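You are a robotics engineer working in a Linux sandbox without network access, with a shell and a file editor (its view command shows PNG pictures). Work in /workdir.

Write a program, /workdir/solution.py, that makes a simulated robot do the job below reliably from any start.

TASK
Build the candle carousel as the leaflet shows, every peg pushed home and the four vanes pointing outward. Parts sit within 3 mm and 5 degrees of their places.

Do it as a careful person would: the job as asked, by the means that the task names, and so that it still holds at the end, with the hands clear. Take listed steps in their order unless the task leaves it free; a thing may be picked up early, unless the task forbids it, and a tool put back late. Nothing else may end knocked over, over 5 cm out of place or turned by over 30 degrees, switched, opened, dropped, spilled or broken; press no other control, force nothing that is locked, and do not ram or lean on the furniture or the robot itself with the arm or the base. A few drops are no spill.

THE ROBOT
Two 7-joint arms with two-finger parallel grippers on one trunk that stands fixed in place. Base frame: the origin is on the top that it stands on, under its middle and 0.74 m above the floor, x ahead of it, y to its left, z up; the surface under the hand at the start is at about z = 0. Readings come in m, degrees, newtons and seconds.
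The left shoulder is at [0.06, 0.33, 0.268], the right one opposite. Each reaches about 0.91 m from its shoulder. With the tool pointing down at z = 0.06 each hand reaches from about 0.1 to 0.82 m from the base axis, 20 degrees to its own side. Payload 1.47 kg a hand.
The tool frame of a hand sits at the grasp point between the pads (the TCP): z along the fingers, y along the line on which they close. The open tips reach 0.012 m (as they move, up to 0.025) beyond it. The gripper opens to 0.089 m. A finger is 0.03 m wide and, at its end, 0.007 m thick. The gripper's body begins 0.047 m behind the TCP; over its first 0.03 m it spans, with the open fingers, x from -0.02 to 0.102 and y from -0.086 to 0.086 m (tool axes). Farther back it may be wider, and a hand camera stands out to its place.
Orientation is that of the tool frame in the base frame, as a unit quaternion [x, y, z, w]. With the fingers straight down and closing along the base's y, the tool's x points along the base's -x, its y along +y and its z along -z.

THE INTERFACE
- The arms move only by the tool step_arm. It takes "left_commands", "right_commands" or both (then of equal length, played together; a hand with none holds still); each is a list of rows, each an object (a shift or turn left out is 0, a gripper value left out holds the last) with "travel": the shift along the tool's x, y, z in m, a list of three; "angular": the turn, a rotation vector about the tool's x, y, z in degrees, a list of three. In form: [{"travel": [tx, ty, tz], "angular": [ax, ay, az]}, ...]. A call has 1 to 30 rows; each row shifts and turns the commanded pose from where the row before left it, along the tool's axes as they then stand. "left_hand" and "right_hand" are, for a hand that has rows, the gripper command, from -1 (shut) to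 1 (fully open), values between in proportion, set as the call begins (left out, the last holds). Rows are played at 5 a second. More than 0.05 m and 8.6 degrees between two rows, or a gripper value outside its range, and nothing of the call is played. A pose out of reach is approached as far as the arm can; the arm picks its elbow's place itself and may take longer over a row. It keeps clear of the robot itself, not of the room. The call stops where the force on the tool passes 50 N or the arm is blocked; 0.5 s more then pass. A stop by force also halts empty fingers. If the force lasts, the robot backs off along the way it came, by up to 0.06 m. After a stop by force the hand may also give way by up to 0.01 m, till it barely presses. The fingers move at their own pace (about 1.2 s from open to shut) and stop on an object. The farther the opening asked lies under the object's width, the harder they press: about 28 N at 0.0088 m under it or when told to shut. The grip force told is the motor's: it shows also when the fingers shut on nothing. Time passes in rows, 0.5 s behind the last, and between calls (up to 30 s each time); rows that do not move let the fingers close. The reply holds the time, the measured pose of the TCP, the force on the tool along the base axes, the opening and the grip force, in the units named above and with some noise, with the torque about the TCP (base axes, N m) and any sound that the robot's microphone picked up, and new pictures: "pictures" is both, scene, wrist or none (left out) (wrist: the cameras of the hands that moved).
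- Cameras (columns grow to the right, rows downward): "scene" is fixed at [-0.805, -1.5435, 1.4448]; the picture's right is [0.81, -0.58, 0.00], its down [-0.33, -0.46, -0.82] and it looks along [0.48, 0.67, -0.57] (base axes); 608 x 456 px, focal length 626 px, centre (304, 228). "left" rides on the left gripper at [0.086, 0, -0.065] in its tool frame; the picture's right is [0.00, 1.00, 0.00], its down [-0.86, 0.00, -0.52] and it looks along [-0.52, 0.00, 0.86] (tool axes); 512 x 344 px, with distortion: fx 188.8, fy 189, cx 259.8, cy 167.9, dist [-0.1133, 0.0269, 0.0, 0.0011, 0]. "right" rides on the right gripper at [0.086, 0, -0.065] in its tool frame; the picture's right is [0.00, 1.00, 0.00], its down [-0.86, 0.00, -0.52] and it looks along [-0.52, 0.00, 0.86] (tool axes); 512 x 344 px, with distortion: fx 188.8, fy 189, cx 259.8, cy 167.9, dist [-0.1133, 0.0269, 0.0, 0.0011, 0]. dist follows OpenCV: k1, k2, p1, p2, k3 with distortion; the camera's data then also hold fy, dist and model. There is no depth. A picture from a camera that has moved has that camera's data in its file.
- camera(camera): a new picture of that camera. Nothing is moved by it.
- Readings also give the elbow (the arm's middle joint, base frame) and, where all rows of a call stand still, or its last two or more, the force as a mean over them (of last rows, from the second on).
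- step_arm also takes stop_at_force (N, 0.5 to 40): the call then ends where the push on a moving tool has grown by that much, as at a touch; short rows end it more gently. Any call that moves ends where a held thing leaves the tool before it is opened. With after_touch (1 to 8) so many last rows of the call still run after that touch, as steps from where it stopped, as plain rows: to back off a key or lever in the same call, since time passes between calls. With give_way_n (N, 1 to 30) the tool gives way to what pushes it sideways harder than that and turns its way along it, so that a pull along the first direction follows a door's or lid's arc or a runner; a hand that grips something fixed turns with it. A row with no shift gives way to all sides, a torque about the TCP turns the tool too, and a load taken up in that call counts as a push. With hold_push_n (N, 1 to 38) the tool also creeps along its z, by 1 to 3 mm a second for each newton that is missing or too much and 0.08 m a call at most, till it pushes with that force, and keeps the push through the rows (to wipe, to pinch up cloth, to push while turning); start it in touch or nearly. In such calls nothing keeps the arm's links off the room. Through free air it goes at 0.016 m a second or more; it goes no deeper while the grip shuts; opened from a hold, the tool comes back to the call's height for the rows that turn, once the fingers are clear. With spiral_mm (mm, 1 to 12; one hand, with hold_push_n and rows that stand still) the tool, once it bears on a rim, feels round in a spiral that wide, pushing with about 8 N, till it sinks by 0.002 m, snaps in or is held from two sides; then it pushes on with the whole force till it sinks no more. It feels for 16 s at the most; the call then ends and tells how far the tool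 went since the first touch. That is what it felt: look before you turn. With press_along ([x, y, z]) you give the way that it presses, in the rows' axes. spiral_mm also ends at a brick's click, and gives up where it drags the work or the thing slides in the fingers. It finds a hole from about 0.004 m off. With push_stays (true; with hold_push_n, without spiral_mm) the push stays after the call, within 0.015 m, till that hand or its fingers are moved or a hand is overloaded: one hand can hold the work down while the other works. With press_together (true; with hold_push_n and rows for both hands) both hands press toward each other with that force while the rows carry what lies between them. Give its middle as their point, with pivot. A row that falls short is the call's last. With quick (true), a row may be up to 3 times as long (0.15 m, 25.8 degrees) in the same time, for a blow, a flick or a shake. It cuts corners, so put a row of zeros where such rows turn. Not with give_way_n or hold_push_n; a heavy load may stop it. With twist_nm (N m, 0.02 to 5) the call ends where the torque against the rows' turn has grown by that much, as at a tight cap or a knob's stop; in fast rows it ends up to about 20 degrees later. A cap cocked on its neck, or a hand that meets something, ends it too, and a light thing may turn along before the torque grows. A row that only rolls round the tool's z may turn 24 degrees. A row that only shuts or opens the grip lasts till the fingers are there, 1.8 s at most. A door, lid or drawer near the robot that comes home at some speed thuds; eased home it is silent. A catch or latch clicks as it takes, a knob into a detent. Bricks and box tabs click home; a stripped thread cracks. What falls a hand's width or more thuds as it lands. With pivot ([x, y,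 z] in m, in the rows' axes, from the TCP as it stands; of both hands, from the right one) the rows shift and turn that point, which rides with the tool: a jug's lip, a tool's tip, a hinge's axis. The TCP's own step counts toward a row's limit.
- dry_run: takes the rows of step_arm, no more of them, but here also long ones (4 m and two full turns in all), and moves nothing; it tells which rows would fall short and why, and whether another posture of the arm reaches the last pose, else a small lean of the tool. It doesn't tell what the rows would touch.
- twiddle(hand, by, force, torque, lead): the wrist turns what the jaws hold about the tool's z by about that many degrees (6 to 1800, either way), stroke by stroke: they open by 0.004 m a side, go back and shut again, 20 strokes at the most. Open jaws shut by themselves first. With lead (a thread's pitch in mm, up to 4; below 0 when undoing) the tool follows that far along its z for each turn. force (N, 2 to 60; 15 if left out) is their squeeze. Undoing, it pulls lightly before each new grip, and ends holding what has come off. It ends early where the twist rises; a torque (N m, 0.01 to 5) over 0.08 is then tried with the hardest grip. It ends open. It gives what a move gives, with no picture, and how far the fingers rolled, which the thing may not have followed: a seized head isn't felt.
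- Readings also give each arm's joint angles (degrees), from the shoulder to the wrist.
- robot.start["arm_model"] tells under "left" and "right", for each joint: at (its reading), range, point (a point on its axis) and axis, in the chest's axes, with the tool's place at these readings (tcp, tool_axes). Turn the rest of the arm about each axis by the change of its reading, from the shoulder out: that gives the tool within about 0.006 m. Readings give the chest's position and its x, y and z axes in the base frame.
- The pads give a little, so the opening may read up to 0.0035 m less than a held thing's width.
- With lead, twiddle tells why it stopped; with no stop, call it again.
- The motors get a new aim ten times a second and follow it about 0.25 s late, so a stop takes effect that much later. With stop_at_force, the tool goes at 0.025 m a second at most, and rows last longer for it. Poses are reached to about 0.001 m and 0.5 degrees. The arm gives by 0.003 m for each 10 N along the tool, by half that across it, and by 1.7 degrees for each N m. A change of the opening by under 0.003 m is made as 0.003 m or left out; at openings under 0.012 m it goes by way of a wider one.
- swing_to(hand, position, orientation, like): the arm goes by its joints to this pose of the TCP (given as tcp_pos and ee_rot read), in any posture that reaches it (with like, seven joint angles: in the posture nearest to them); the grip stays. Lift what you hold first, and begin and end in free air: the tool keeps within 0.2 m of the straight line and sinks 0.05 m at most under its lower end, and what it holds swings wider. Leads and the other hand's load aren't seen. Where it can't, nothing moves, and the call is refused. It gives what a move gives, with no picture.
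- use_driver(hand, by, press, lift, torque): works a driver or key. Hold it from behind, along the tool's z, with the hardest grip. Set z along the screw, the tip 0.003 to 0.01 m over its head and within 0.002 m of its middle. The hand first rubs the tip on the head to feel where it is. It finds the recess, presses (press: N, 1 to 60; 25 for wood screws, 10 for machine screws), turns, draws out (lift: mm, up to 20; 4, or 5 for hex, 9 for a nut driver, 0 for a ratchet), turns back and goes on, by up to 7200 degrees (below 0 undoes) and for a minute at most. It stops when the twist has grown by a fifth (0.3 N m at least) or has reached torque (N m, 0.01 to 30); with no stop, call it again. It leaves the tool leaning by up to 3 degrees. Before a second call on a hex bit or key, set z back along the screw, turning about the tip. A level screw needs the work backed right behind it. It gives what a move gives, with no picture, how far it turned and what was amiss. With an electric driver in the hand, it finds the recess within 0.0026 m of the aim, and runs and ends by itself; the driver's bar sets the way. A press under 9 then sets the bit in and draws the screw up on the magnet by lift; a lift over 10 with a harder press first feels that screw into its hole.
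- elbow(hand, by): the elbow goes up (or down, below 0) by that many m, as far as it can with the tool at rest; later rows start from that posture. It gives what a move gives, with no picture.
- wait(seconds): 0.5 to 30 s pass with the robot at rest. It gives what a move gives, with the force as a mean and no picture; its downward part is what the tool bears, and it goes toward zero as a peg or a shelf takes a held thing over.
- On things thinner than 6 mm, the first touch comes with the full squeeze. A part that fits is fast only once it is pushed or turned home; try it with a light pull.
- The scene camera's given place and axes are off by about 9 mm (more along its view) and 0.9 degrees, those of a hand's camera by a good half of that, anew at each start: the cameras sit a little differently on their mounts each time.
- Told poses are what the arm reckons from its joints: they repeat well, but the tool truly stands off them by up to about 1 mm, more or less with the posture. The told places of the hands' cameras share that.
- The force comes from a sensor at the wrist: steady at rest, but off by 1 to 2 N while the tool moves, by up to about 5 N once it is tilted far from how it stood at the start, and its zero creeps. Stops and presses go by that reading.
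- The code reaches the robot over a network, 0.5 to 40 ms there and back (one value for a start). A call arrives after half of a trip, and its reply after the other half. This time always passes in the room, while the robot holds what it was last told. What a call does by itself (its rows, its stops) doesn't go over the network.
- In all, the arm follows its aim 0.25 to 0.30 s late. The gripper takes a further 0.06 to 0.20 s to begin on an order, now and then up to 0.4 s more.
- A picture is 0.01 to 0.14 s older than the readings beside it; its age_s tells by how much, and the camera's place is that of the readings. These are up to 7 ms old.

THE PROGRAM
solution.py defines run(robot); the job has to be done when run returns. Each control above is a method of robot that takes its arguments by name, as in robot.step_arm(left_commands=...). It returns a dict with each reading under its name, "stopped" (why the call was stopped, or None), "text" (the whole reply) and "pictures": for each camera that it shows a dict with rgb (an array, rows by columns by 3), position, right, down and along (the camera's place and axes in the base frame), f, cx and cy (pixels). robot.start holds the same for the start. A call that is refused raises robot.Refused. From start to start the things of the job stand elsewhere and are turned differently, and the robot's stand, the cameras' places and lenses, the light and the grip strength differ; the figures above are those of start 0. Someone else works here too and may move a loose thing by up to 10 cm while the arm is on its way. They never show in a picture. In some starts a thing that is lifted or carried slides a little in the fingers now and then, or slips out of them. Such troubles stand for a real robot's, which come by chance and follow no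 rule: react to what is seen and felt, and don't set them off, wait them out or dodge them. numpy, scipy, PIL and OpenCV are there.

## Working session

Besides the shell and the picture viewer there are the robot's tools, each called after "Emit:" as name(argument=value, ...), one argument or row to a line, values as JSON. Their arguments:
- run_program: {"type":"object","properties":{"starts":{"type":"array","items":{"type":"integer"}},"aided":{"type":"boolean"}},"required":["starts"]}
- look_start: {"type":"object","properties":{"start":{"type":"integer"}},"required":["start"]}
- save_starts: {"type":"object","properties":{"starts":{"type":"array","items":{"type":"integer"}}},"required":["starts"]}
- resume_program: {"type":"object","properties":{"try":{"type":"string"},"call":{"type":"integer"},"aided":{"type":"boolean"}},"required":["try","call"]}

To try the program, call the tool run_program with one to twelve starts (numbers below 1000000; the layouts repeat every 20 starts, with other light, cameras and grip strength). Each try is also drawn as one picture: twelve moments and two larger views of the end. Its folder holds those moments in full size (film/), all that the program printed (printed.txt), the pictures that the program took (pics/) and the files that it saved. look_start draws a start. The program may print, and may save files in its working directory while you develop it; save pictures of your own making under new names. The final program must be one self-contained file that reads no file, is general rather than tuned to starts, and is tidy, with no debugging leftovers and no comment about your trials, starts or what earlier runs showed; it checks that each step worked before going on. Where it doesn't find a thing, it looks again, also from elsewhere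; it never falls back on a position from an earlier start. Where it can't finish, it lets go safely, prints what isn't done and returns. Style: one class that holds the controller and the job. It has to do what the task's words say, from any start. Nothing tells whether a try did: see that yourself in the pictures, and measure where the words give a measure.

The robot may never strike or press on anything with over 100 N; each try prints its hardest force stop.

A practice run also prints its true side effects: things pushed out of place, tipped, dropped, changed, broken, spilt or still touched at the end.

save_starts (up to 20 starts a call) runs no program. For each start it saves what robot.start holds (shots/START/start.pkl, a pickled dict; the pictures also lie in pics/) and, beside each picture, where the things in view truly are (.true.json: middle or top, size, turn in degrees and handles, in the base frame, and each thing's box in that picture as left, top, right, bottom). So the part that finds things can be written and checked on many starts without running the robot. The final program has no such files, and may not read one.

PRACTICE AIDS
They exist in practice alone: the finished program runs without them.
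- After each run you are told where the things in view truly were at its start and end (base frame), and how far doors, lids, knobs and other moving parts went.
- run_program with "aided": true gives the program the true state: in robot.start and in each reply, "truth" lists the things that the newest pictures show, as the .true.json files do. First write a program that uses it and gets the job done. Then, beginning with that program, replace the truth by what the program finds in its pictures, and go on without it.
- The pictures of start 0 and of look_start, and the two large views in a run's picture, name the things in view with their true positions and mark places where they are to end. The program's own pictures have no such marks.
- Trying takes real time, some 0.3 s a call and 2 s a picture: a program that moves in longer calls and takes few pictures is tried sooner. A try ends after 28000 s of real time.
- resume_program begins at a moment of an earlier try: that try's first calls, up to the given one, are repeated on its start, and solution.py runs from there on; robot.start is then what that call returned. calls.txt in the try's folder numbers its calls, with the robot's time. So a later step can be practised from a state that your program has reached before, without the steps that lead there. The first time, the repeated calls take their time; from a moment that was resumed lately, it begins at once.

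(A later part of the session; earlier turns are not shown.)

```bash
cd /workdir && cat src/f_plan.py && sed -n 1,420p src/g_job.py
```

```text
# ------------------------------------------------------------------ planning

BACK = 60.0
GRAZE = -0.7
WRIST_LENGTH = 270.0
HANDOVER_COST = 20.0


def bearings(hand, poses):
    """For tool poses: their tilt vectors, the yaw at which the wrist is centred, and the wrist's turn from there."""
    along = poses[:, :3, 2]
    tilts = unit(np.cross(-Z, along)) * np.degrees(np.arccos(np.clip(-along[:, 2:], -1, 1)))
    level = Rotation.from_rotvec(-tilts, degrees=True).apply(poses[:, :3, 0])
    centre = heading((poses[:, :3, 3] - WRIST_LENGTH * along - hand.shoulder).T) + 180 - 9 * hand.side
    return tilts, centre, wrap(heading(-level.T) - centre)


def strain(hand, poses):
    """How awkward tool poses are for an arm: tilted, at the end of the wrist's turn, too near or too far."""
    tilts, _, twist = bearings(hand, poses)
    reach = np.linalg.norm((poses[:, :3, 3] - WRIST_LENGTH * poses[:, :3, 2] - hand.shoulder)[:, :2], axis=1)
    return (np.linalg.norm(tilts, axis=1) / 20) ** 2 + (np.abs(twist) / 150) ** 2 \
        + (np.maximum(np.abs(twist) - 135, 0) / 8) ** 2 \
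        + (np.maximum(210 - reach, 0) / 18) ** 2 + (np.maximum(reach - 420, 0) / 70) ** 2


def line(start, goal, pitch, angle):
    """Poses along the straight way to a goal, at most a pitch and an angle apart."""
    count = int(max(apart(start, goal) / (pitch, angle))) + 1
    twist = to_twist(inverse(start) @ goal)
    return [start @ from_twist(twist * (k + 1) / count) for k in range(count)]


def sweep(hand, start, goal, pitch, angle):
    """Like line, from the hand's present attitude, but turning the way round that the wrist can."""
    tilts, centre, twist = bearings(hand, np.array([start, goal]))
    if min(abs(twist[0]), abs(hand.roll)) > 125 and twist[0] * hand.roll * hand.side < 0:
        twist[0] -= 360 * np.sign(twist[0])
    a, b = np.c_[[start[:3, 3], goal[:3, 3]], tilts, centre + twist]
    count = int(max(np.linalg.norm((b - a)[:3]) / pitch, (np.linalg.norm((b - a)[3:6]) + abs(b[6] - a[6])) / angle)) + 1
    return [from_twist(way[:6]) @ turn("z", way[6]) @ DOWN for way in np.linspace(a, b, count + 1)[1:]]


def backed(pose, distance=BACK):
    return pose @ shift(z=-distance)


def withdrawal(pose):
    return [backed(pose, distance) for distance in (0, 12, 26, 42, BACK)]


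def bulk(opening, load=None):
    """Test points on a hand and on what it holds."""
    return np.vstack(hand_points(round(opening)) + ((carry(load.pose, load.model.points[::4]),) if load else ()))


def room(obstacles, poses, points):
    """Least distance between obstacles and points that ride through poses."""
    spots = np.vstack([carry(pose, points) for pose in poses])
    low, high = spots.min(0) - 30, spots.max(0) + 30
    least = 30.0
    for shape, pose in obstacles:
        middle = carry(pose, shape.middle)
        if np.linalg.norm(middle - middle.clip(low, high)) < shape.radius:
            least = min(least, clearance(shape, pose, spots).min())
    return least


def crowding(obstacles, poses, opening, least=0.8):
    """Cost of the hand's nearness to obstacles at poses, or None where the fingers have less than the least room."""
    tips, body = hand_points(opening)
    gap = room(obstacles, poses, tips)
    space = room(obstacles, poses, body) if gap > least else 0
    return 12 * np.exp(-gap / 2.2) + 12 * np.exp((4 - space) / 6) if space > 2 else None


def grasp_cost(obstacles, shape, pose, option):
    """Cost of closing on a part at option.pose, or None where there is no room; sets option.opening."""
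    width, costs = option.grasp.width + abs(option.grasp.skew) // 6, {}
    if room([(shape, pose)], [option.pose], hand_points(width + 3)[0]) < 0.5 \
            or crowding(obstacles, [option.pose], width, GRAZE) is None:
        return None
    way = withdrawal(option.pose)
    for extra, cost in ((18, 0), (12, 2), (8, 5)):
        opening = max(width + extra, 13)
        if cost < min(costs.values(), default=np.inf) and crowding([(shape, pose)], way, opening) is not None:
            crowded = crowding(obstacles, way, opening, GRAZE)
            costs.update({} if crowded is None else {opening: cost + crowded})
    option.opening = min(costs, key=costs.get, default=None)
    return costs.get(option.opening)


def grasp_options(thing, grasps, floor=-np.inf):
    """All tool poses for grasps of a thing, but those that take the hand under a floor level."""
    pose = thing.pose
    if thing.kind.folds == ROUND:
        pose = pose @ turn("z", heading(pose[2, :3] if 20 < lean(pose) < 160 else pose[0, :3]))
    for grasp in grasps:
        poses = pose @ thing.kind.symmetries @ grasp.pose
        lowest = (poses[:, 2, :3] @ hand_corners(grasp.width + 8).T).min(1) + poses[:, 2, 3]
        yield grasp, poses[lowest > floor]


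def least_prospect(grasp):
    """The least that it can cost to go on from a grasp to a seat."""
    return (HANDOVER_COST + 6) * grasp.handovers or (lean(grasp.hold @ DOWN) / 20) ** 2


def cheapest(options, *tests, patience=4000):
    """An option of about the least cost.  Each test adds to the cost or rules it out, and is run only when needed."""
    heap = [(option.cost, k, 0) for k, option in enumerate(options)]
    heapq.heapify(heap)
    while heap and patience > 0:
        _, k, passed = heapq.heappop(heap)
        if passed == len(tests):
            return options[k]
        extra = tests[passed](options[k])
        if extra is None:
            patience -= 5 ** passed
        else:
            options[k].cost += extra
            heapq.heappush(heap, (options[k].cost - 1.5 * (passed + 1), k, passed + 1))
    return None


# ------------------------------------------------------------------ the job

Setback = RuntimeError
MOST_SETBACKS = 25
MOST_TRUINGS = 3
# Camera places (x, y to the hand's own side) and yaws from which the whole board is seen.
SURVEY = [(230, 170, 0), (300, 0, 90), (330, 200, 180), (330, 230, 270)]
SECOND_SURVEY = [(200, 60, 45), (300, 150, 135), (380, 100, 215), (230, 260, 290)]


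class CarouselBuilder:
    """Controls the two arms and builds the carousel."""

    def __init__(self, robot):
        self.robot = robot
        self.hands = [Record(name=name, side=side, shoulder=np.array([60, 330 * side, 268]), mount=MOUNT,
                             told_mount=MOUNT, offset=np.eye(4), load=None, grasp=None, tries=0, calibrated=False)
                      for name, side in (("left", 1), ("right", -1))]
        self.things, self.mishaps, self.prospects = [], [], {}
        self.surveys = self.setbacks = self.truings = 0
        self.random = np.random.default_rng(0)
        self.note(robot.start)

    # -------------------------------------------------------------- moving

    def note(self, reply):
        for hand in self.hands:
            if hand.name + "_tcp_pos" in reply:
                hand.told = shift(*1000 * np.array(reply[hand.name + "_tcp_pos"]))
                hand.told[:3, :3] = Rotation.from_quat(reply[hand.name + "_ee_rot"]).as_matrix()
                hand.pose = hand.told @ hand.offset
                hand.force = np.array(reply.get(hand.name + "_mean force", reply[hand.name + "_ft_force"]), float)
                hand.opening = 1000 * reply[hand.name + "_gripper_width"]
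                hand.roll = reply[hand.name + "_joint angles"][6]

    def other(self, hand):
        return self.hands[hand is self.hands[0]]

    @staticmethod
    def rows(hand, poses):
        told = [hand.told] + [pose @ inverse(hand.offset) for pose in poses]
        twists = [to_twist(inverse(a) @ b) for a, b in zip(told, told[1:])]
        return [{"travel": (twist[:3] / 1000).tolist(), "angular": twist[3:].tolist()} for twist in twists]

    def play(self, hand, poses, rest=1, **options):
        """Takes the tool through poses and lets it rest for some rows."""
        rows = self.rows(hand, poses) + [{"travel": [0, 0, 0]}] * rest
        for first in range(0, len(rows), 30):
            reply = self.robot.step_arm(**{hand.name + "_commands": rows[first:first + 30]}, **options)
            self.note(reply)
            if "left the tool" in (reply["stopped"] or ""):
                hand.load = None
            if reply["stopped"] or "leant on" in reply["text"]:
                self.mishaps.append((hand, hand.pose))
                raise Setback(f"the {hand.name} arm: {reply['stopped'] or 'it brushed against something'}")
        if hand.load and hand.opening < hand.grasp.width / 2 - 1:
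            raise Setback(f"the {hand.load.kind.name} has left the fingers")
        return reply

    def follow(self, hand, poses, **options):
        self.play(hand, poses, **options)
        if (apart(hand.pose, poses[-1]) > (8, 4)).any():
            raise Setback(f"the {hand.name} hand fell short of its aim")

    def glide(self, hand, goal, pitch=20, **options):
        self.follow(hand, line(hand.pose, goal, pitch, 6), **options)

    def settle(self, hand, goal, tip=np.zeros(3)):
        """Brings the tool to a pose as exactly as the arm can, above all a point that rides with it.

        The arm moves by whole millimetres, so a point close under the tool is aimed more finely by tilting.
        """
        if (apart(hand.pose, goal) > (2, 0.6)).any():
            self.glide(hand, goal, 10, rest=2)
        for _ in range(7):
            miss, lever = carry(goal, tip) - carry(hand.pose, tip), hand.pose[:3, :3] @ tip
            if max(np.hypot(*miss[:2]), abs(miss[2])) > 0.7:
                step = shift(*0.7 * miss) @ hand.pose
            elif np.hypot(*miss[:2]) > 0.22 and -70 < lever[2] < -20:
                tilt = np.degrees(np.cross(Z, miss) / lever[2])
                step = hand.pose @ turn(tilt @ hand.pose[:3, :3], 0.7)
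            else:
                break
            self.play(hand, [step], rest=2)

    def press(self, hand, goal, pitch):
        """Moves toward a pose till something resists."""
        with contextlib.suppress(Setback):
            self.glide(hand, goal, pitch, stop_at_force=4)

    def grip(self, hand, opening):
        self.play(hand, [], **{hand.name + "_hand": float(np.clip(2 * opening / WIDE_OPEN - 1, -1, 1))})

    def other_hand_things(self, hand):
        """The other hand and its load, as things that stand in the room."""
        other = self.other(hand)
        solids = hand_solids(other.opening, BODY) + ([(other.load.model, other.load.pose)] if other.load else [])
        return [Record(model=shape, pose=other.pose @ pose, held=False) for shape, pose in solids]

    def obstacles(self, hand=None, but=None):
        """What a hand has to keep clear of; without a hand, what stands on the table."""
        things = self.things + (self.other_hand_things(hand) if hand else [])
        return [(STAND, np.eye(4))] + [(BEYOND, board.pose) for board in self.all("board")] + \
               [(thing.model, thing.pose) for thing in things if thing is not but]

    @staticmethod
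    def route(hand, goal, obstacles, opening, load=None):
        """Legs up, across and down to a goal, at the lowest height that clears everything; or None."""
        points = bulk(opening, load)
        for height in np.arange(max(hand.pose[2, 3], goal[2, 3], 0 if load else 250), 480, 25):
            start, end = (shift(z=height - pose[2, 3]) @ pose for pose in (hand.pose, goal))
            if room(obstacles, [start] + sweep(hand, start, end, 20, 10), points) > 18:
                return (start, end, goal) if room(obstacles, line(end, goal, 15, 10), points) > 0.8 else None
        return None

    def can_follow(self, hand, poses, alone=False):
        """Whether the arm can go through poses; alone, if the other arm made way."""
        text = self.robot.dry_run(**{hand.name + "_commands": self.rows(hand, poses)})["text"]
        return "every row is in reach" in text or alone and "the other arm" in text

    def reaches(self, hand, corners, *more, alone=False):
        """Whether the arm can follow a route and go on through more poses."""
        return corners is not None and self.can_follow(
            hand, [corners[0], *sweep(hand, *corners[:2], 200, 35), corners[2], *more], alone)

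    def come_out(self, hand):
        """Takes a low hand to where it can rise straight up, which it cannot close to its own shoulder."""
        steps = itertools.product((0, 40, 80), (0, 40, -40, 80, -80), (0, 40, 80))
        for step in sorted(steps, key=np.linalg.norm):
            out = shift(*step) @ hand.pose
            top = shift(z=max(300 - out[2, 3], 0)) @ out
            way = line(hand.pose, out, 10, 10) + line(out, top, 15, 10)
            if (not any(step) or room(self.obstacles(hand), way, bulk(hand.opening, hand.load)) > 4) \
                    and self.can_follow(hand, [out, top]):
                return any(step) and self.glide(hand, out, 12)
        return None

    def travel(self, hand, goal):
        corners = self.route(hand, goal, self.obstacles(hand), hand.opening, hand.load)
        if corners is None:
            raise Setback(f"the {hand.name} hand has no free way")
        start, end, goal = corners
        if apart(hand.pose, start)[0] > 3:
            self.glide(hand, start, 30)
        self.follow(hand, sweep(hand, hand.pose, end, 36 if hand.load else 46, 8))
        if apart(hand.pose, goal)[0] > 1:
            self.glide(hand, goal, 30)

    def park(self, hand):
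        """Takes a hand out of the other's way; one with a load stays over the table."""
        x, y = (300, 340) if hand.load else (230, 440)
        goal = shift(x, y * hand.side, 390) @ turn("z", 130 * hand.side) @ DOWN
        if apart(hand.pose, goal)[0] > 20:
            self.travel(hand, goal)

    # -------------------------------------------------------------- looking

    def look(self, hand):
        """A picture from a hand's camera.  Its told place also tells the tool's pose better than the joints do."""
        picture = self.play(hand, [], pictures="wrist")["pictures"][hand.name]
        camera = shift(*1000 * np.array(picture["position"]))
        camera[:3, :3] = np.array([picture["right"], picture["down"], picture["along"]]).T
        hand.pose = rigid(camera) @ inverse(hand.told_mount)
        hand.offset = inverse(hand.told) @ hand.pose
        lens = (picture["f"], picture["fy"], picture["cx"], picture["cy"], *picture["dist"])
        hand.view = make_view(picture["rgb"], lens, hand.pose, hand, hand.opening)
        return hand.view

    def look_open(self, hand):
        """A picture with the fingers out of the way, where there is room for that."""
        if crowding(self.obstacles(hand), [hand.pose], WIDE_OPEN, 6) is not None:
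            self.grip(hand, WIDE_OPEN)
        return self.look(hand)

    def all(self, name):
        return [thing for thing in self.things if thing.kind.name == name]

    def look_round(self, hand):
        """Pictures of the board from four sides.

        What the camera's told place is off the told TCP on all sides alike is a shift of the camera's mount.
        """
        self.park(self.other(hand))
        views, offsets = [], []
        for x, y, yaw in (SURVEY, SECOND_SURVEY)[self.surveys % 2]:
            camera = shift(x, y * hand.side, 355) @ turn("z", yaw * hand.side) @ turn("y", 15) @ DOWN
            self.travel(hand, camera @ shift(*-MOUNT[:3, 3]))
            views.append(self.look_open(hand) if hand.opening < 80 else self.look(hand))
            offsets.append(hand.offset[:3, 3])
        bias = np.mean(offsets, 0)
        if not hand.calibrated and np.linalg.norm(bias) > 1.5:
            hand.mount = hand.told_mount = shift(*bias) @ hand.told_mount
            hand.pose, hand.offset = hand.pose @ shift(*-bias), hand.offset @ shift(*-bias)
            for view in views:
                view.tool = view.tool @ shift(*-bias)
        return views

    def survey(self):
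        """Looks over the whole board with the free hands and brings every thing's pose up to date."""
        views = [view for hand in self.hands if not hand.load for view in self.look_round(hand)]
        self.surveys += 1
        self.find_board_and_base(views)
        self.find_parts(views)

    def find_board_and_base(self, views):
        """Finds the two large things and calibrates the cameras on them."""
        parts = [thing for thing in self.things if thing.kind.name in ORDER]
        mounts = [free_mount(hand) for hand in self.hands if not hand.calibrated]
        kind = KINDS["board"]
        for pose in [board.pose for board in self.all("board")] + sum(guesses(views, [], kind, (320, 0), 130), [])[:3]:
            board = make_thing(kind, pose)
            for slot in mounts:
                slot.holder.mount = slot.prior
            fit(views, [board] + parts, [free(board, kind.spread)] + mounts,
                (14, 10, 7, 5, 3, 2) if mounts else (7, 4, 2))
            if board.score > 0.5:
                break
        else:
            raise Setback("the board is not in sight")
        former, kind = self.all("base"), KINDS["base"]
        base = former and try_pose(views, [board] + parts, kind, former[0].pose)
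        if not convincing(base):
            base = next(search(views, [board], kind, board.pose[:3, 3], np.array([200, 350])), None)
        if not convincing(base):
            raise Setback("the base is not in sight")
        if former:
            base.pose = min((base.pose @ half for half in turns("z", 0, 180)),
                            key=lambda pose: apart(pose, former[0].pose)[1])
        places = [(part, inverse(former[0].pose) @ part.pose) for part in parts if part.home]
        self.things = [board, base] + parts
        place_on(base, places)
        fit(views, self.things, [free(board, board.kind.spread), free(base, kind.spread)] + mounts
            + [free_view(view) for view in views], (3, 2, 1.5))
        place_on(base, places)
        base.surveyed = base.pose
        for hand in self.hands:
            hand.calibrated = True

    def find_parts(self, views):
        """Keeps the parts that are where they were, and looks for the rest: in racks and seats, then everywhere."""
        board, doubtful = self.things[0], []
        for thing in self.things[2:]:
            others = [other for other in self.things if other is not thing]
            some = best_views(views, others, thing, 4)
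            again = try_pose(some, others, thing.kind, thing.pose, (4, 2.5, 1.5), thing.kind.near)
            if not thing.home:
                again = likeliest([again, try_pose(some, others, thing.kind, thing.pose)])
            if thing.kind.name == "hub" and not self.mounted("vane"):
                again = among_twins(some, others, again)
            if convincing(again):
                thing.pose = again.pose
            else:
                self.things = others
                if again.shown < 25 or again.score > 0.3 and again.colour > 0.55:
                    doubtful.append(thing)
        for kind in (KINDS[name] for name in ORDER):
            if kind.name == "vane":
                self.find_rotor(views)
            for rack in kind.racks:
                self.look_into(views, kind, board.pose @ rack, (board.pose @ rack)[:3, 3], (3, 2, 1.5))
            for seat in self.free_seats(kind):
                self.look_into(views, kind, seat.pose, seat.foot, (8, 5, 3, 2, 1.5))
            self.things += [thing for thing in doubtful
                            if thing.kind is kind and self.is_new(thing)][:self.missing(kind)]
            for thing in self.all(kind.name):
                thing.home = self.is_seated(thing)
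        for kind in (KINDS[name] for name in ("hub", "yoke", "spindle", "vane", "pillar", "candle")):
            while self.missing(kind) and any(map(self.admit, search(
                    views, self.things, kind, board.pose[:3, 3] - (80, 0, 0), np.array([240, 420])))):
                self.things[-1].home = self.is_seated(self.things[-1])

    def look_into(self, views, kind, pose, foot, reaches):
        """Looks for a missing part in a rack or seat."""
        if self.missing(kind):
            some = best_views(views, self.things, make_thing(kind, pose), 4)
            self.admit(try_pose(some, self.things, kind, pose, reaches,
                                np.maximum(kind.play, (1, 1, 0.7, 3, 3, 3)), foot))

    def find_rotor(self, views):
        """Makes the mounted hub's turn agree with its vanes, and looks all round it if it seems to have none."""
        kind = KINDS["vane"]
        for hub in self.mounted("hub"):
            if not self.vanes_on(hub) and self.missing(kind):
                poses = [hub.pose @ spin @ kind.seats[0] for spin in turns("z", *range(0, 360, 6))]
                pose = max(poses, key=lambda pose: weigh(views, self.things, make_thing(kind, pose)))
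                self.look_into(views, kind, pose, pose[:3, 3], (8, 5, 3, 2, 1.5))
            blades = [complex(*carry(inverse(hub.pose) @ vane.pose, vane.model.middle)[:2])
                      for vane in self.vanes_on(hub)]
            hub.pose = hub.pose @ turn("z", np.angle(sum(blade ** 4 for blade in blades), True) / 4)

    def missing(self, kind):
        held = [hand for hand in self.hands if hand.load and hand.load.kind is kind]
        return max(kind.count - len(self.all(kind.name)) - len(held), 0)

    def is_new(self, thing):
        middle = carry(thing.pose, thing.model.middle)
        return all(np.linalg.norm(carry(twin.pose, twin.model.middle) - middle) > 10
                   for twin in self.all(thing.kind.name))

    def admit(self, thing):
        """Adds a find to the things if the pictures bear it out, it is not known yet and it rests on something."""
        if convincing(thing) and self.is_new(thing) and room(self.obstacles(), [thing.pose], thing.model.points) < 3:
            self.things.append(thing)
            return True
        return False

    @staticmethod
    def sight_part(view, others, thing, site, fixed):
        """Measures where a part lies.  Unless it is fixed, it may also lie a little aside or another way up."""
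        kind = thing.kind

        def attempt(pose):
            return try_pose([view], others, kind, pose, (8, 5, 3, 2, 1.5), kind.near, carry(pose, site))

        seen = attempt(thing.pose)
        if fixed:
            return seen
        rival = likeliest([among_twins([view], others, seen)]
                          + [attempt(shift(*6 * way) @ thing.pose) for way in (X, -X, Y, -Y)])
        if not convincing(rival) or rival.score < seen.score + 0.08:
            return seen
        if apart(rival.pose, thing.pose)[1] > 12:
            thing.pose = rival.pose
            raise Setback(f"the {kind.name} lies otherwise than it seemed")
        return rival

    def sight_load(self, hand, view):
        """Measures how a part sits in the fingers: as it was gripped, unless it is seen to have slid down or swung."""
        load, site = hand.load, carry(hand.gripped, hand.site)
        downward = turn("y", heading(-hand.pose[2, 2::-2]))

        def attempt(pose, slide=0, swing=0, spread=(0.8, 0.5, 6, 1, 6, 1), reaches=(7, 4, 2.5, 1.5)):
            moved = shift(*site + slide * downward[:3, 2]) @ turn("y", swing) @ shift(*-site) @ pose
            trial = make_thing(load.kind, moved, True)
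            fit([view], self.things + [trial], [free(trial, spread, site, hand.gripped, axes=downward)], reaches)
            weigh([view], self.things, trial)
            return trial

        def worth(trial):
            return trial.score * min(trial.colour, 0.75)

        steady = attempt(hand.gripped, spread=(0.5, 0.3, 0.7, 0.4, 0.5, 0.5), reaches=(3, 2, 1.5))
        best = attempt(hand.gripped)
        if not convincing(best):
            best = max((attempt(hand.gripped, slide, swing)
                        for slide in (0, 15) for swing in (-45, -22, 0, 22, 45)), key=worth)
        for _ in range(4):
            rival = max((attempt(best.pose, *move) for move in ((-6, 0), (7, 0), (0, -10), (0, 10))), key=worth)
            if worth(rival) < worth(best) + 0.025:
                break
            best = rival
        if convincing(steady) and (worth(steady) > worth(best) - 0.06 or best.shown < 15):
            load.pose = steady.pose
        elif convincing(best):
            load.pose = hand.gripped = best.pose
        elif steady.shown > 5 and (steady.colour < 0.75 or steady.score < 0.25):
            raise Setback(f"the {load.kind.name} is not seen in the fingers")

    def sight_carousel(self, view, extra=()):
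        """Measures where the base, the spindle and the rotor stand for one picture."""
        base, scene = self.things[1], self.things + list(extra)
        tower = self.mounted("spindle", "pillar", "yoke", "hub") + sum(map(self.vanes_on, self.mounted("hub")), [])
        places = [(part, inverse(base.pose) @ part.pose) for part in tower]
        fit([view], scene, [free(base, (4, 4, 1, 0.3, 0.3, 2), prior=base.surveyed, riders=self.mounted("candle"))],
            (6, 4, 2.5, 1.5))
        if base.shown > 60 and base.score < 0.32:
            raise Setback("the base is not where it was")
        place_on(base, places)
        for spindle in self.mounted("spindle"):
            self.sight_seated(view, scene, spindle)
        for hub in self.mounted("hub"):
            seat = self.nearest_seat(hub.kind, hub.pose)
            fit([view], scene, [free(hub, hub.kind.play, prior=seat.pose, riders=self.vanes_on(hub))],
                (8, 5, 3, 2, 1.5))
            if hub.shown > 60 and hub.score < 0.3:
                raise Setback("the hub is not where it was")

    def sight_seated(self, view, scene, thing):
        seat = self.nearest_seat(thing.kind, thing.pose)
        fit([view], scene, [free(thing, thing.kind.play, seat.foot, seat.pose)], (8, 5, 3, 2, 1.5))

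    # -------------------------------------------------------------- seats

    def mounted(self, *names):
        return [thing for thing in self.things if thing.home and thing.kind.name in names]

    def vanes_on(self, hub):
        return [vane for vane in self.all("vane") if apart(vane.pose, hub.pose)[0] < 45]

    def seats(self, kind):
        """A kind's seats: on the base, or on the mounted hub for vanes."""
        parents = self.mounted("hub") if kind.name == "vane" else self.all("base")
        return [Record(pose=parent.pose @ seat, foot=carry(parent.pose, seat[:3, 3]))
                for parent in parents for seat in kind.seats]

    def free_seats(self, kind):
        taken = [self.nearest_seat(kind, thing.pose) for thing in self.all(kind.name) if thing.home]
        return [seat for seat in self.seats(kind) if all(np.linalg.norm(seat.foot - other.foot) > 1 for other in taken)]

    def nearest_seat(self, kind, pose):
        options = [Record(pose=seat.pose @ symmetry, foot=seat.foot)
                   for seat in self.seats(kind) for symmetry in kind.symmetries]
        return min(options, key=lambda seat: np.linalg.norm((seat.pose - pose) * (30, 30, 30, 1)), default=None)

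    def is_seated(self, thing, proud=3.2):
        """Whether a part is in a seat, standing proud by no more than so much."""
        seat = self.nearest_seat(thing.kind, thing.pose)
        if seat is None:
            return False
        error = to_twist(shift(*-seat.foot) @ thing.pose @ inverse(seat.pose) @ shift(*seat.foot))
        sway = 3 + 0.04 * thing.kind.seats[0][2, 3]
        return np.hypot(*error[:2]) < sway and -2.5 < error[2] < proud and lean(inverse(seat.pose) @ thing.pose) < 12

    def undone(self):
        """The steps that are still open, in the leaflet's order."""
        return [name for name in ORDER if sum(thing.home for thing in self.all(name)) < KINDS[name].count]

    # -------------------------------------------------------------- planning
```

```bash
cd /workdir && sed -n 420,870p src/g_job.py
```

```text
    # -------------------------------------------------------------- planning

    def whim(self, count=None):
        """A little chance in the costs after setbacks, so that a new try differs from the last."""
        return self.random.random(count) * min(self.setbacks, 5)

    def toil(self, hand, poses):
        """The cost of tool poses: their strain, their likeness to those that went wrong before, and some chance."""
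        misses = [np.linalg.norm((poses - pose) * (150, 150, 150, 0.5), axis=(1, 2))
                  for other, pose in self.mishaps if other is hand]
        return strain(hand, poses) + sum(40 * np.exp(-miss / 50) for miss in misses) + self.whim(len(poses))

    def plan_seating(self, hand, load, grasp, but=None):
        """The best tool pose for setting a held part into a free seat, or None."""
        kind, obstacles, options = load.kind, self.obstacles(but=but), []
        if grasp.handovers:
            return None
        seats = self.free_seats(kind)
        waiting = [thing.pose[:2, 3] for thing in self.all("vane") if not thing.home and thing is not but]
        hindrances = [sum(100 * np.exp(-np.linalg.norm(carry(seat.pose, kind.model.middle)[:2] - place) / 60)
                          for place in waiting) for seat in seats]
        for seat, hindrance in zip(seats, hindrances):
            poses = seat.pose @ kind.symmetries @ inverse(load.pose)
            if kind.name == "vane":
                costs = self.toil(hand, poses) + hindrance - min(hindrances)
            else:
                outward = (seat.foot - self.things[1].pose[:3, 3]) * (1, 1, 0)
                costs = self.toil(hand, poses) - 3 * poses[:, :3, 0] @ outward / max(np.linalg.norm(outward), 20)
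            options += [Record(pose=pose, cost=cost) for pose, cost in zip(poses, costs) if pose[2, 2] < -0.15]

        def has_room(option):
            hover = shift(z=kind.entry + kind.hover) @ option.pose
            way = withdrawal(option.pose) + line(option.pose, hover, 15, 10) + [hover @ shift(y=kind.aside)]
            return crowding(obstacles, way, grasp.width + 8, -1.5)

        def in_reach(option):
            hover = shift(z=kind.entry + kind.hover) @ option.pose
            corners = self.route(hand, hover @ shift(y=kind.aside), obstacles, grasp.width, load)
            return 0 if self.reaches(hand, corners, hover, option.pose, backed(option.pose), alone=True) else None

        return cheapest(options, has_room, in_reach, patience=250)

    def plan_taking_over(self, giver, load, grasp, *tests, but=None, patience=3000):
        """The other hand's best grasp on a held part, with its pose in the giver's frame; or None."""
        solids = hand_solids(grasp.width + 8, BODY)
        grasps = [other for other in load.kind.grasps
                  if other.handovers == max(grasp.handovers - 1, 0) and not other.skew]
        options = [Record(hand=self.other(giver), grasp=other, pose=pose, cost=HANDOVER_COST + other.cost
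                          + least_prospect(other) + (max(lean(pose) - 90, 0) / 30) ** 2 + self.whim())
                   for other, poses in grasp_options(load, grasps) for pose in poses if lean(pose) > 60]
        return cheapest(options, lambda option: grasp_cost(solids, load.model, load.pose, option),
                        lambda option: self.prospect(option, load.kind, but), *tests, patience=patience)

    def prospect(self, option, kind, but):
        """How much more than its least prospect it costs to go on from a grasp to a seat; None if there is no way.

        A grasp that hides the part from the hand's camera costs more.
        """
        hand, grasp = option.hand, option.grasp
        if (hand.name, id(grasp)) not in self.prospects:
            load = make_thing(kind, inverse(grasp.hold), True)
            plan = self.plan_taking_over(hand, load, grasp, but=but, patience=100) if grasp.handovers else \
                self.plan_seating(hand, load, grasp, but)
            shown = visible_edges(Record(**{**vars(hand.view), "opening": grasp.width}), [load], 0).weight.sum()
            self.prospects[hand.name, id(grasp)] = plan and \
                max(plan.cost + 3 - least_prospect(grasp), 0) + 30 * np.exp(-shown / 6)
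        return self.prospects[hand.name, id(grasp)]

    def plan_pick(self, kind):
        """The best hand and grasp for the next step.  Parts near the carousel go first, before it hems them in."""
        loose = [thing for thing in self.all(kind.name) if not thing.home]
        loose.sort(key=lambda thing: apart(thing.pose, self.things[1].pose)[0] + 10 * self.whim())
        return next(filter(None, map(self.plan_grasp, loose)), None)

    def plan_grasp(self, thing):
        """The best hand and grasp for a loose part, or None."""
        kind, options, obstacles = thing.kind, [], self.obstacles(but=thing)
        self.prospects = {}
        floor = carry(thing.pose, thing.model.points)[:, 2].min()
        for grasp, poses in grasp_options(thing, kind.grasps, floor):
            poses = poses[poses[:, 2, 2] < -0.35]
            for hand in self.hands if len(poses) else ():
                options += [Record(hand=hand, thing=thing, grasp=grasp, pose=pose,
                                   cost=grasp.cost + least_prospect(grasp) + cost)
                            for pose, cost in zip(poses, self.toil(hand, poses))]

        def in_reach(option):
            corners = self.route(option.hand, backed(option.pose), self.obstacles(option.hand), option.opening)
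            return 0 if self.reaches(option.hand, corners, option.pose, shift(z=BACK) @ option.pose) else None

        return cheapest(options, lambda option: grasp_cost(obstacles, kind.model, thing.pose, option),
                        lambda option: self.prospect(option, kind, thing), in_reach,
                        patience=6000 * (1 + min(self.setbacks, 5)))

    def plan_meeting(self, giver, taking):
        """The giver's pose at which both arms can hand a part over."""
        taker, options = self.other(giver), []
        across = unit(taking.pose[:3, 2] - Z) * giver.side
        frame = np.eye(4)
        frame[:3, 1] = across
        frame[:3, 2] = -unit(np.cross(across, np.cross(taking.pose[:3, 2] + Z + 0.01 * X, across)))
        frame[:3, 0] = np.cross(frame[:3, 1], frame[:3, 2])
        for x, height, yaw, spin in itertools.product((330, 400), (330, 390), (-25, 0, 25), range(-180, 180, 20)):
            pose = shift(x, 0, height) @ turn("z", yaw) @ turn("y", spin) @ inverse(frame)
            cost = self.toil(giver, pose[None]) + self.toil(taker, (pose @ taking.pose)[None])
            options.append(Record(pose=pose, cost=cost[0]))
        obstacles = self.obstacles()

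        def has_room(option):
            poses = withdrawal(option.pose) + withdrawal(option.pose @ taking.pose)
            load = carry(giver.load.pose, giver.load.model.points[::4])
            return crowding(obstacles, poses, WIDE_OPEN, 20) if room(obstacles, [option.pose], load) > 20 else None

        def in_reach(option):
            meet = option.pose @ taking.pose
            corners = self.route(giver, option.pose, obstacles, giver.opening, giver.load)
            if not self.reaches(giver, corners, backed(option.pose)):
                return None
            corners = self.route(taker, backed(meet), obstacles, taking.opening)
            return 0 if self.reaches(taker, corners, meet, alone=True) else None

        return cheapest(options, has_room, in_reach, patience=500)

    # -------------------------------------------------------------- handling

    def take(self, hand, thing, plan, others):
        """Looks at a part from close by, closes the hand on it and checks the grip.

        A part in the other hand has just been measured there, and that stands if this camera sees it badly.
        """
        name, hold, handed = thing.kind.name, inverse(thing.pose) @ plan.pose, self.other(hand).load
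        site = carry(hold @ inverse(plan.grasp.pose), plan.grasp.site)
        self.grip(hand, plan.opening)
        self.travel(hand, backed(plan.pose))
        for _ in range(3):
            seen = self.sight_part(self.look_open(hand), others, thing, site, handed or thing.home)
            if handed and not convincing(seen):
                break
            if not convincing(seen):
                raise self.missed(hand, thing, plan, f"the {name} is not where it was")
            thing.pose, before = seen.pose, plan.pose
            plan.pose = thing.pose @ hold
            if (apart(before, plan.pose) < (5, 4)).all():
                break
            self.glide(hand, backed(plan.pose))
        self.grip(hand, plan.opening)
        self.glide(hand, backed(plan.pose, 20), stop_at_force=8)
        self.settle(hand, backed(plan.pose, 20))
        try:
            self.glide(hand, plan.pose, 3, stop_at_force=6)
            self.settle(hand, plan.pose)
        except Setback:
            if apart(hand.pose, plan.pose)[0] > 4:
                raise
            self.play(hand, [backed(hand.pose, 1.2)])
        self.grip(hand, 0)
        if not -4 < hand.opening - plan.grasp.width < 2.5:
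            setback = self.missed(hand, thing, plan, f"the fingers closed to {hand.opening:.1f} mm on the {name}")
            self.grip(hand, plan.opening)
            self.glide(hand, backed(hand.pose))
            raise setback
        slip = from_twist(to_twist(inverse(hand.pose) @ plan.pose) * (1, 0, 1, 0, 1, 0))
        hand.gripped, hand.site = slip @ inverse(plan.grasp.hold) @ plan.grasp.pose @ inverse(hold), site
        hand.load, hand.grasp, hand.tries = make_thing(thing.kind, hand.gripped, True), plan.grasp, 0

    def missed(self, hand, thing, plan, why):
        """The setback of a failed grasp.  The part is forgotten, so that it is searched for anew."""
        self.things = [other for other in self.things if other is not thing]
        self.mishaps.append((hand, plan.pose))
        return Setback(why)

    def let_go(self, hand):
        """Opens the fingers a little and draws the hand back; gives the part as it was left."""
        thing = make_thing(hand.load.kind, hand.pose @ hand.load.pose)
        hand.load = None
        self.grip(hand, max(hand.grasp.width + 9, 13))
        self.glide(hand, backed(hand.pose), 8)
        return thing

    def pick(self, kind):
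        """Lifts a part, and puts it back if it does not sit in the fingers as meant.

        A vane that stands proud in the hub is pushed home instead, for it would take the rotor along.
        """
        for hand in self.hands:
            self.park(hand)
        plan = self.plan_pick(kind)
        if plan is None:
            raise Setback(f"no {kind.name} is in sight that a hand can take")
        hand, others = plan.hand, [thing for thing in self.things if thing is not plan.thing]
        self.take(hand, plan.thing, plan, others)
        self.things, start = others, hand.pose
        if kind.name == "vane" and self.is_seated(plan.thing, kind.entry - 1):
            return self.push_home(hand)
        self.glide(hand, shift(z=20) @ start, 4)
        self.glide(hand, shift(z=BACK) @ start, 12)
        try:
            self.sight_load(hand, self.look(hand))
        except Setback:
            self.mishaps.append((hand, start))
            if hand.load:
                self.press(hand, start, 3)
                self.let_go(hand)
            raise
        return self.come_out(hand)

    def push_home(self, hand):
        """Rights a held vane that sticks in the hub, for it binds as long as it droops, and presses it down."""
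        pose, peg = hand.pose @ hand.load.pose, (0, 0, -10)
        target = self.nearest_seat(hand.load.kind, pose).pose
        proud = carry(pose, peg) - carry(target, peg)
        upright = shift(*proud) @ target @ inverse(hand.load.pose)
        self.follow(hand, line(hand.pose, upright, 2, 1.5))
        self.press(hand, shift(z=-proud[2] - 3) @ upright, 1)
        self.leave(hand, target)

    def hand_over(self, giver, taking):
        taker = self.other(giver)
        meeting = self.plan_meeting(giver, taking)
        if meeting is None:
            raise Setback(f"the hands cannot meet over the {giver.load.kind.name}")
        self.travel(giver, meeting.pose)
        self.sight_load(giver, self.look(giver))

        def in_reach(option):
            meet = giver.pose @ option.pose
            corners = self.route(taker, backed(meet), self.obstacles(taker), option.opening)
            return 0 if self.reaches(taker, corners, meet) else None

        taking = self.plan_taking_over(giver, giver.load, giver.grasp, in_reach)
        if taking is None:
            raise Setback(f"the {taker.name} hand cannot take the {giver.load.kind.name} over")
        taking.pose = giver.pose @ taking.pose
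        thing = make_thing(giver.load.kind, giver.pose @ giver.load.pose)
        self.take(taker, thing, taking, self.things + self.other_hand_things(taker)[:-1])
        self.let_go(giver)
        self.park(giver)

    def feed(self, hand, goal, entry, radius, to_bottom):
        """Lowers a held part by feel till it is well engaged; where it bears on a rim, pecks round for the hole.

        The camera errs mostly along its line of sight.  So the pecks reach farther that way,
        and the height of the first touch tells where to centre them.
        A vane that sticks in the mouth of its hole sits askew in the fingers, and is tried at other tilts.
        """
        lowest = carry(goal @ hand.load.pose, hand.load.model.points)
        tip = carry(inverse(goal), lowest[lowest[:, 2] < lowest[:, 2].min() + 0.7].mean(0))
        sight = goal[:3, :3] @ (hand.mount[:3, 3] - tip)
        angles = sorted(np.linspace(0, 360, round(10 * radius), endpoint=False),
                        key=lambda angle: abs(wrap(angle, 180)))
        ring = [(angle, radius) for angle in angles] \
            + [(0, side * (radius + 0.6 * k)) for k in (1, 2, 3) for side in (1, -1)]
        pecks = [np.zeros(3)] + [carry(turn("z", heading(sight) + angle), length * X) for angle, length in ring]

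        def sink(floor):
            zero, push, side = hand.force, np.zeros(3), 0
            while True:
                height = (carry(hand.pose, tip) - carry(goal, tip))[2]
                if height < floor or push[2] > min((1.2 if height > entry - 2 else 3) + side, 6):
                    return height, push[2], side
                step = 1 if min(abs(height - entry - 1), height) < 3 else 2
                self.play(hand, [shift(*np.clip(0.2 * push[:2], -0.6, 0.6) * (side > 1), -step) @ hand.pose], rest=2)
                push = hand.force - zero
                side = np.hypot(*push[:2])

        self.glide(hand, shift(z=entry + 5.5) @ goal, 10, rest=2)
        height, push, _ = sink(entry + 2.2)
        height, centre, tilts = height + 2 * (push > 1), None, None
        deep, shallow = (6, entry - 2.5) if hand.load.kind.name == "vane" else (min(entry - 3, 11), -np.inf)
        while pecks:
            peck, tilt = pecks.pop(0), tilts.pop(0) if tilts else 0
            self.settle(hand, shift(*peck + height * Z) @ goal @ shift(*tip) @ turn("y", tilt) @ shift(*-tip), tip)
            height, push, side = sink(-4 if to_bottom else 0)
            if height < deep:
                self.play(hand, [shift(z=max(push - 1, 0) / 3) @ hand.pose])
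                return push > 2 or not to_bottom
            if height < shallow and tilts is None:
                pecks[:0], tilts = [peck] * 4, [4, -4, 8, -8]
            elif centre is None and not tilts and abs(height - entry) < 4 and side < 1:
                centre = (height - entry + 0.2) * sight * (1, 1, 0) / max(sight[2], 60)
                pecks = [centre + peck for peck in [np.zeros(3)] + pecks if np.linalg.norm(centre + peck) > 0.3]
            rise = entry + 1.5 - height if height < shallow else 2
            self.play(hand, [shift(z=rise + push / 3) @ hand.pose])
            height += rise
        return False

    def seat(self, hand, plan):
        """Lines a held part up with its seat by sight, lowers it in by feel and leaves it there."""
        load, kind = hand.load, hand.load.kind
        target, lift = plan.pose @ load.pose, shift(z=kind.entry + kind.hover)
        self.travel(hand, lift @ plan.pose @ shift(y=kind.aside))
        for radius in (0.6, 1.2, 1.9):
            for _ in range(3):
                view = self.look(hand)
                self.sight_load(hand, view)
                self.sight_carousel(view, [load])
                seat = self.nearest_seat(kind, target)
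                target, goal = seat.pose, seat.pose @ inverse(load.pose)
                if (apart(hand.pose, lift @ goal @ shift(y=kind.aside)) < (3, 1.5)).all():
                    break
                self.glide(hand, lift @ goal @ shift(y=kind.aside), 10)
            stages = [(goal, kind.entry, radius, True)]
            if kind.name in ("yoke", "hub"):
                tip = carry(self.all("spindle")[0].pose, (0, 0, 180))
                threaded = shift(*(tip - seat.foot)[:2], kind.entry - 8) @ goal
                stages = [(threaded, 8, radius, False), (goal, kind.entry - 10, radius, True)]
                self.glide(hand, shift(z=8 + kind.hover) @ threaded, 10)
            if all(self.feed(hand, *stage) for stage in stages):
                break
            self.glide(hand, shift(z=(lift @ goal - hand.pose)[2, 3]) @ hand.pose, 4)
            self.glide(hand, lift @ goal @ shift(y=kind.aside), 10)
        else:
            raise Setback(f"the {kind.name} does not go into its seat")
        self.leave(hand, target)

    def leave(self, hand, target):
        """Lets go of a part in its seat and checks that it is home."""
        kind, thing = hand.load.kind, self.let_go(hand)
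        self.things.append(thing)
        view = self.look_open(hand)
        self.sight_carousel(view)
        seat = self.nearest_seat(kind, target)
        thing = self.things[-1] = likeliest(
            try_pose([view], self.things[:-1], kind, pose, (8, 5, 3, 2, 1.5), (1, 1, 5, 4, 4, 10), seat.foot, seat.pose)
            for pose in (thing.pose, seat.pose))
        thing.home = convincing(thing) and self.is_seated(thing)
        if not thing.home:
            raise Setback(f"the {kind.name} is not home")
        self.sight_seated(view, self.things, thing)

    def set_down(self, hand):
        """Puts a held part on a free spot of the felt, well away from the carousel."""
        load, (board, base), obstacles, options = hand.load, self.things[:2], self.obstacles(), []
        points = bulk(hand.grasp.width + 9, load)
        for x, y, yaw in itertools.product(range(-120, 121, 30), range(-300, 301, 30), range(0, 360, 45)):
            pose = board.pose @ shift(x, y) @ turn("z", yaw) @ DOWN
            pose = shift(z=FELT_LEVEL + 16 - carry(pose, points)[:, 2].min()) @ pose
            cost = self.toil(hand, pose[None])[0] + (x / 80) ** 2 + (y / 250) ** 2 \
                + 600 / apart(footprint(pose), base.pose)[0]
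            options.append(Record(pose=pose, cost=cost))

        def has_room(option):
            way = line(shift(z=2 * BACK) @ option.pose, option.pose, 30, 1)
            return 0 if room(obstacles, way, points) > 15.5 else None

        def in_reach(option):
            corners = self.route(hand, shift(z=2 * BACK) @ option.pose, obstacles, hand.opening, load)
            return 0 if self.reaches(hand, corners, option.pose) else None

        plan = cheapest(options, has_room, in_reach)
        if plan is None:
            raise Setback(f"there is no room to put the {load.kind.name} down")
        self.travel(hand, shift(z=2 * BACK) @ plan.pose)
        self.press(hand, shift(z=-22) @ plan.pose, 2)
        self.let_go(hand)

    def deliver(self, hand):
        """Takes a held part one step nearer to its seat.  After some failures it is put down, to be taken anew."""
        name, self.prospects = hand.load.kind.name, {}
        self.park(self.other(hand))
        hand.tries += 1
        if hand.tries <= 3 and self.undone()[0] == name:
            self.sight_load(hand, self.look(hand))
            seating = self.plan_seating(hand, hand.load, hand.grasp)
            if seating:
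                return self.seat(hand, seating)
            taking = self.plan_taking_over(hand, hand.load, hand.grasp)
            if taking:
                return self.hand_over(hand, taking)
        self.set_down(hand)
        raise Setback(f"the {name} had to be put down")

    def true_rotor(self):
        """Moves the hub back if the rotor has turned or the tower leans; tells whether that was needed."""
        hub = self.all("hub")[0]
        correction = footprint(self.nearest_seat(hub.kind, hub.pose).pose) @ inverse(footprint(hub.pose))
        blades = [carry(vane.pose, vane.model.middle) for vane in self.all("vane")]
        if np.linalg.norm(carry(correction, blades) - blades, axis=1).max() < 1.7 or self.truings == MOST_TRUINGS:
            return False
        self.truings += 1
        for hand in self.hands:
            self.park(hand)
        hub.home = False
        plan = self.plan_grasp(hub)
        hub.home = True
        if plan is None or plan.grasp.handovers:
            return False
        self.take(plan.hand, hub, plan, [thing for thing in self.things if thing is not hub])
        try:
            goal = correction @ plan.hand.pose
            self.follow(plan.hand, line(plan.hand.pose, goal, 1, 1))
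            self.settle(plan.hand, goal)
        finally:
            self.let_go(plan.hand)
        return True

    # -------------------------------------------------------------- the whole job

    def recover(self):
        """Finds out what the hands still hold, and takes them clear: empty ones back the way they came."""
        for hand in self.hands:
            if hand.load and hand.opening < hand.grasp.width / 2 - 1:
                hand.load = None
        for hand in sorted(self.hands, key=lambda hand: bool(hand.load)):
            tips = hand_points(round(hand.opening))[0]
            if not hand.load and room(self.obstacles(hand), [hand.pose], tips) < 25:
                self.play(hand, line(hand.pose, backed(hand.pose), 10, 6))
            if hand.pose[2, 3] < 260:
                self.come_out(hand)
                self.play(hand, line(hand.pose, shift(z=260 - hand.pose[2, 3]) @ hand.pose, 12, 6))

    def attempt(self):
        """Looks at how things stand and does what is open; tells whether there was nothing left to do."""
        self.recover()
        self.survey()
        if not self.undone():
            return not self.true_rotor()
        while self.undone():
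            holder = next((hand for hand in self.hands if hand.load), None)
            if holder:
                self.deliver(holder)
            else:
                self.pick(KINDS[self.undone()[0]])
        return False

    def build(self):
        troubles, done = (Setback, self.robot.Refused, ValueError), False
        while not done and self.setbacks < MOST_SETBACKS:
            try:
                done = self.attempt()
            except troubles as why:
                print(f"Setback: {why}.")
                self.setbacks += 1
        for hand in self.hands:
            with contextlib.suppress(*troubles):
                self.recover()
                if hand.load:
                    self.set_down(hand)
                self.park(hand)
        print("Not done: " + ", ".join(self.undone()) + "." if self.undone() else "The carousel is built.")


def run(robot):
    CarouselBuilder(robot).build()
```

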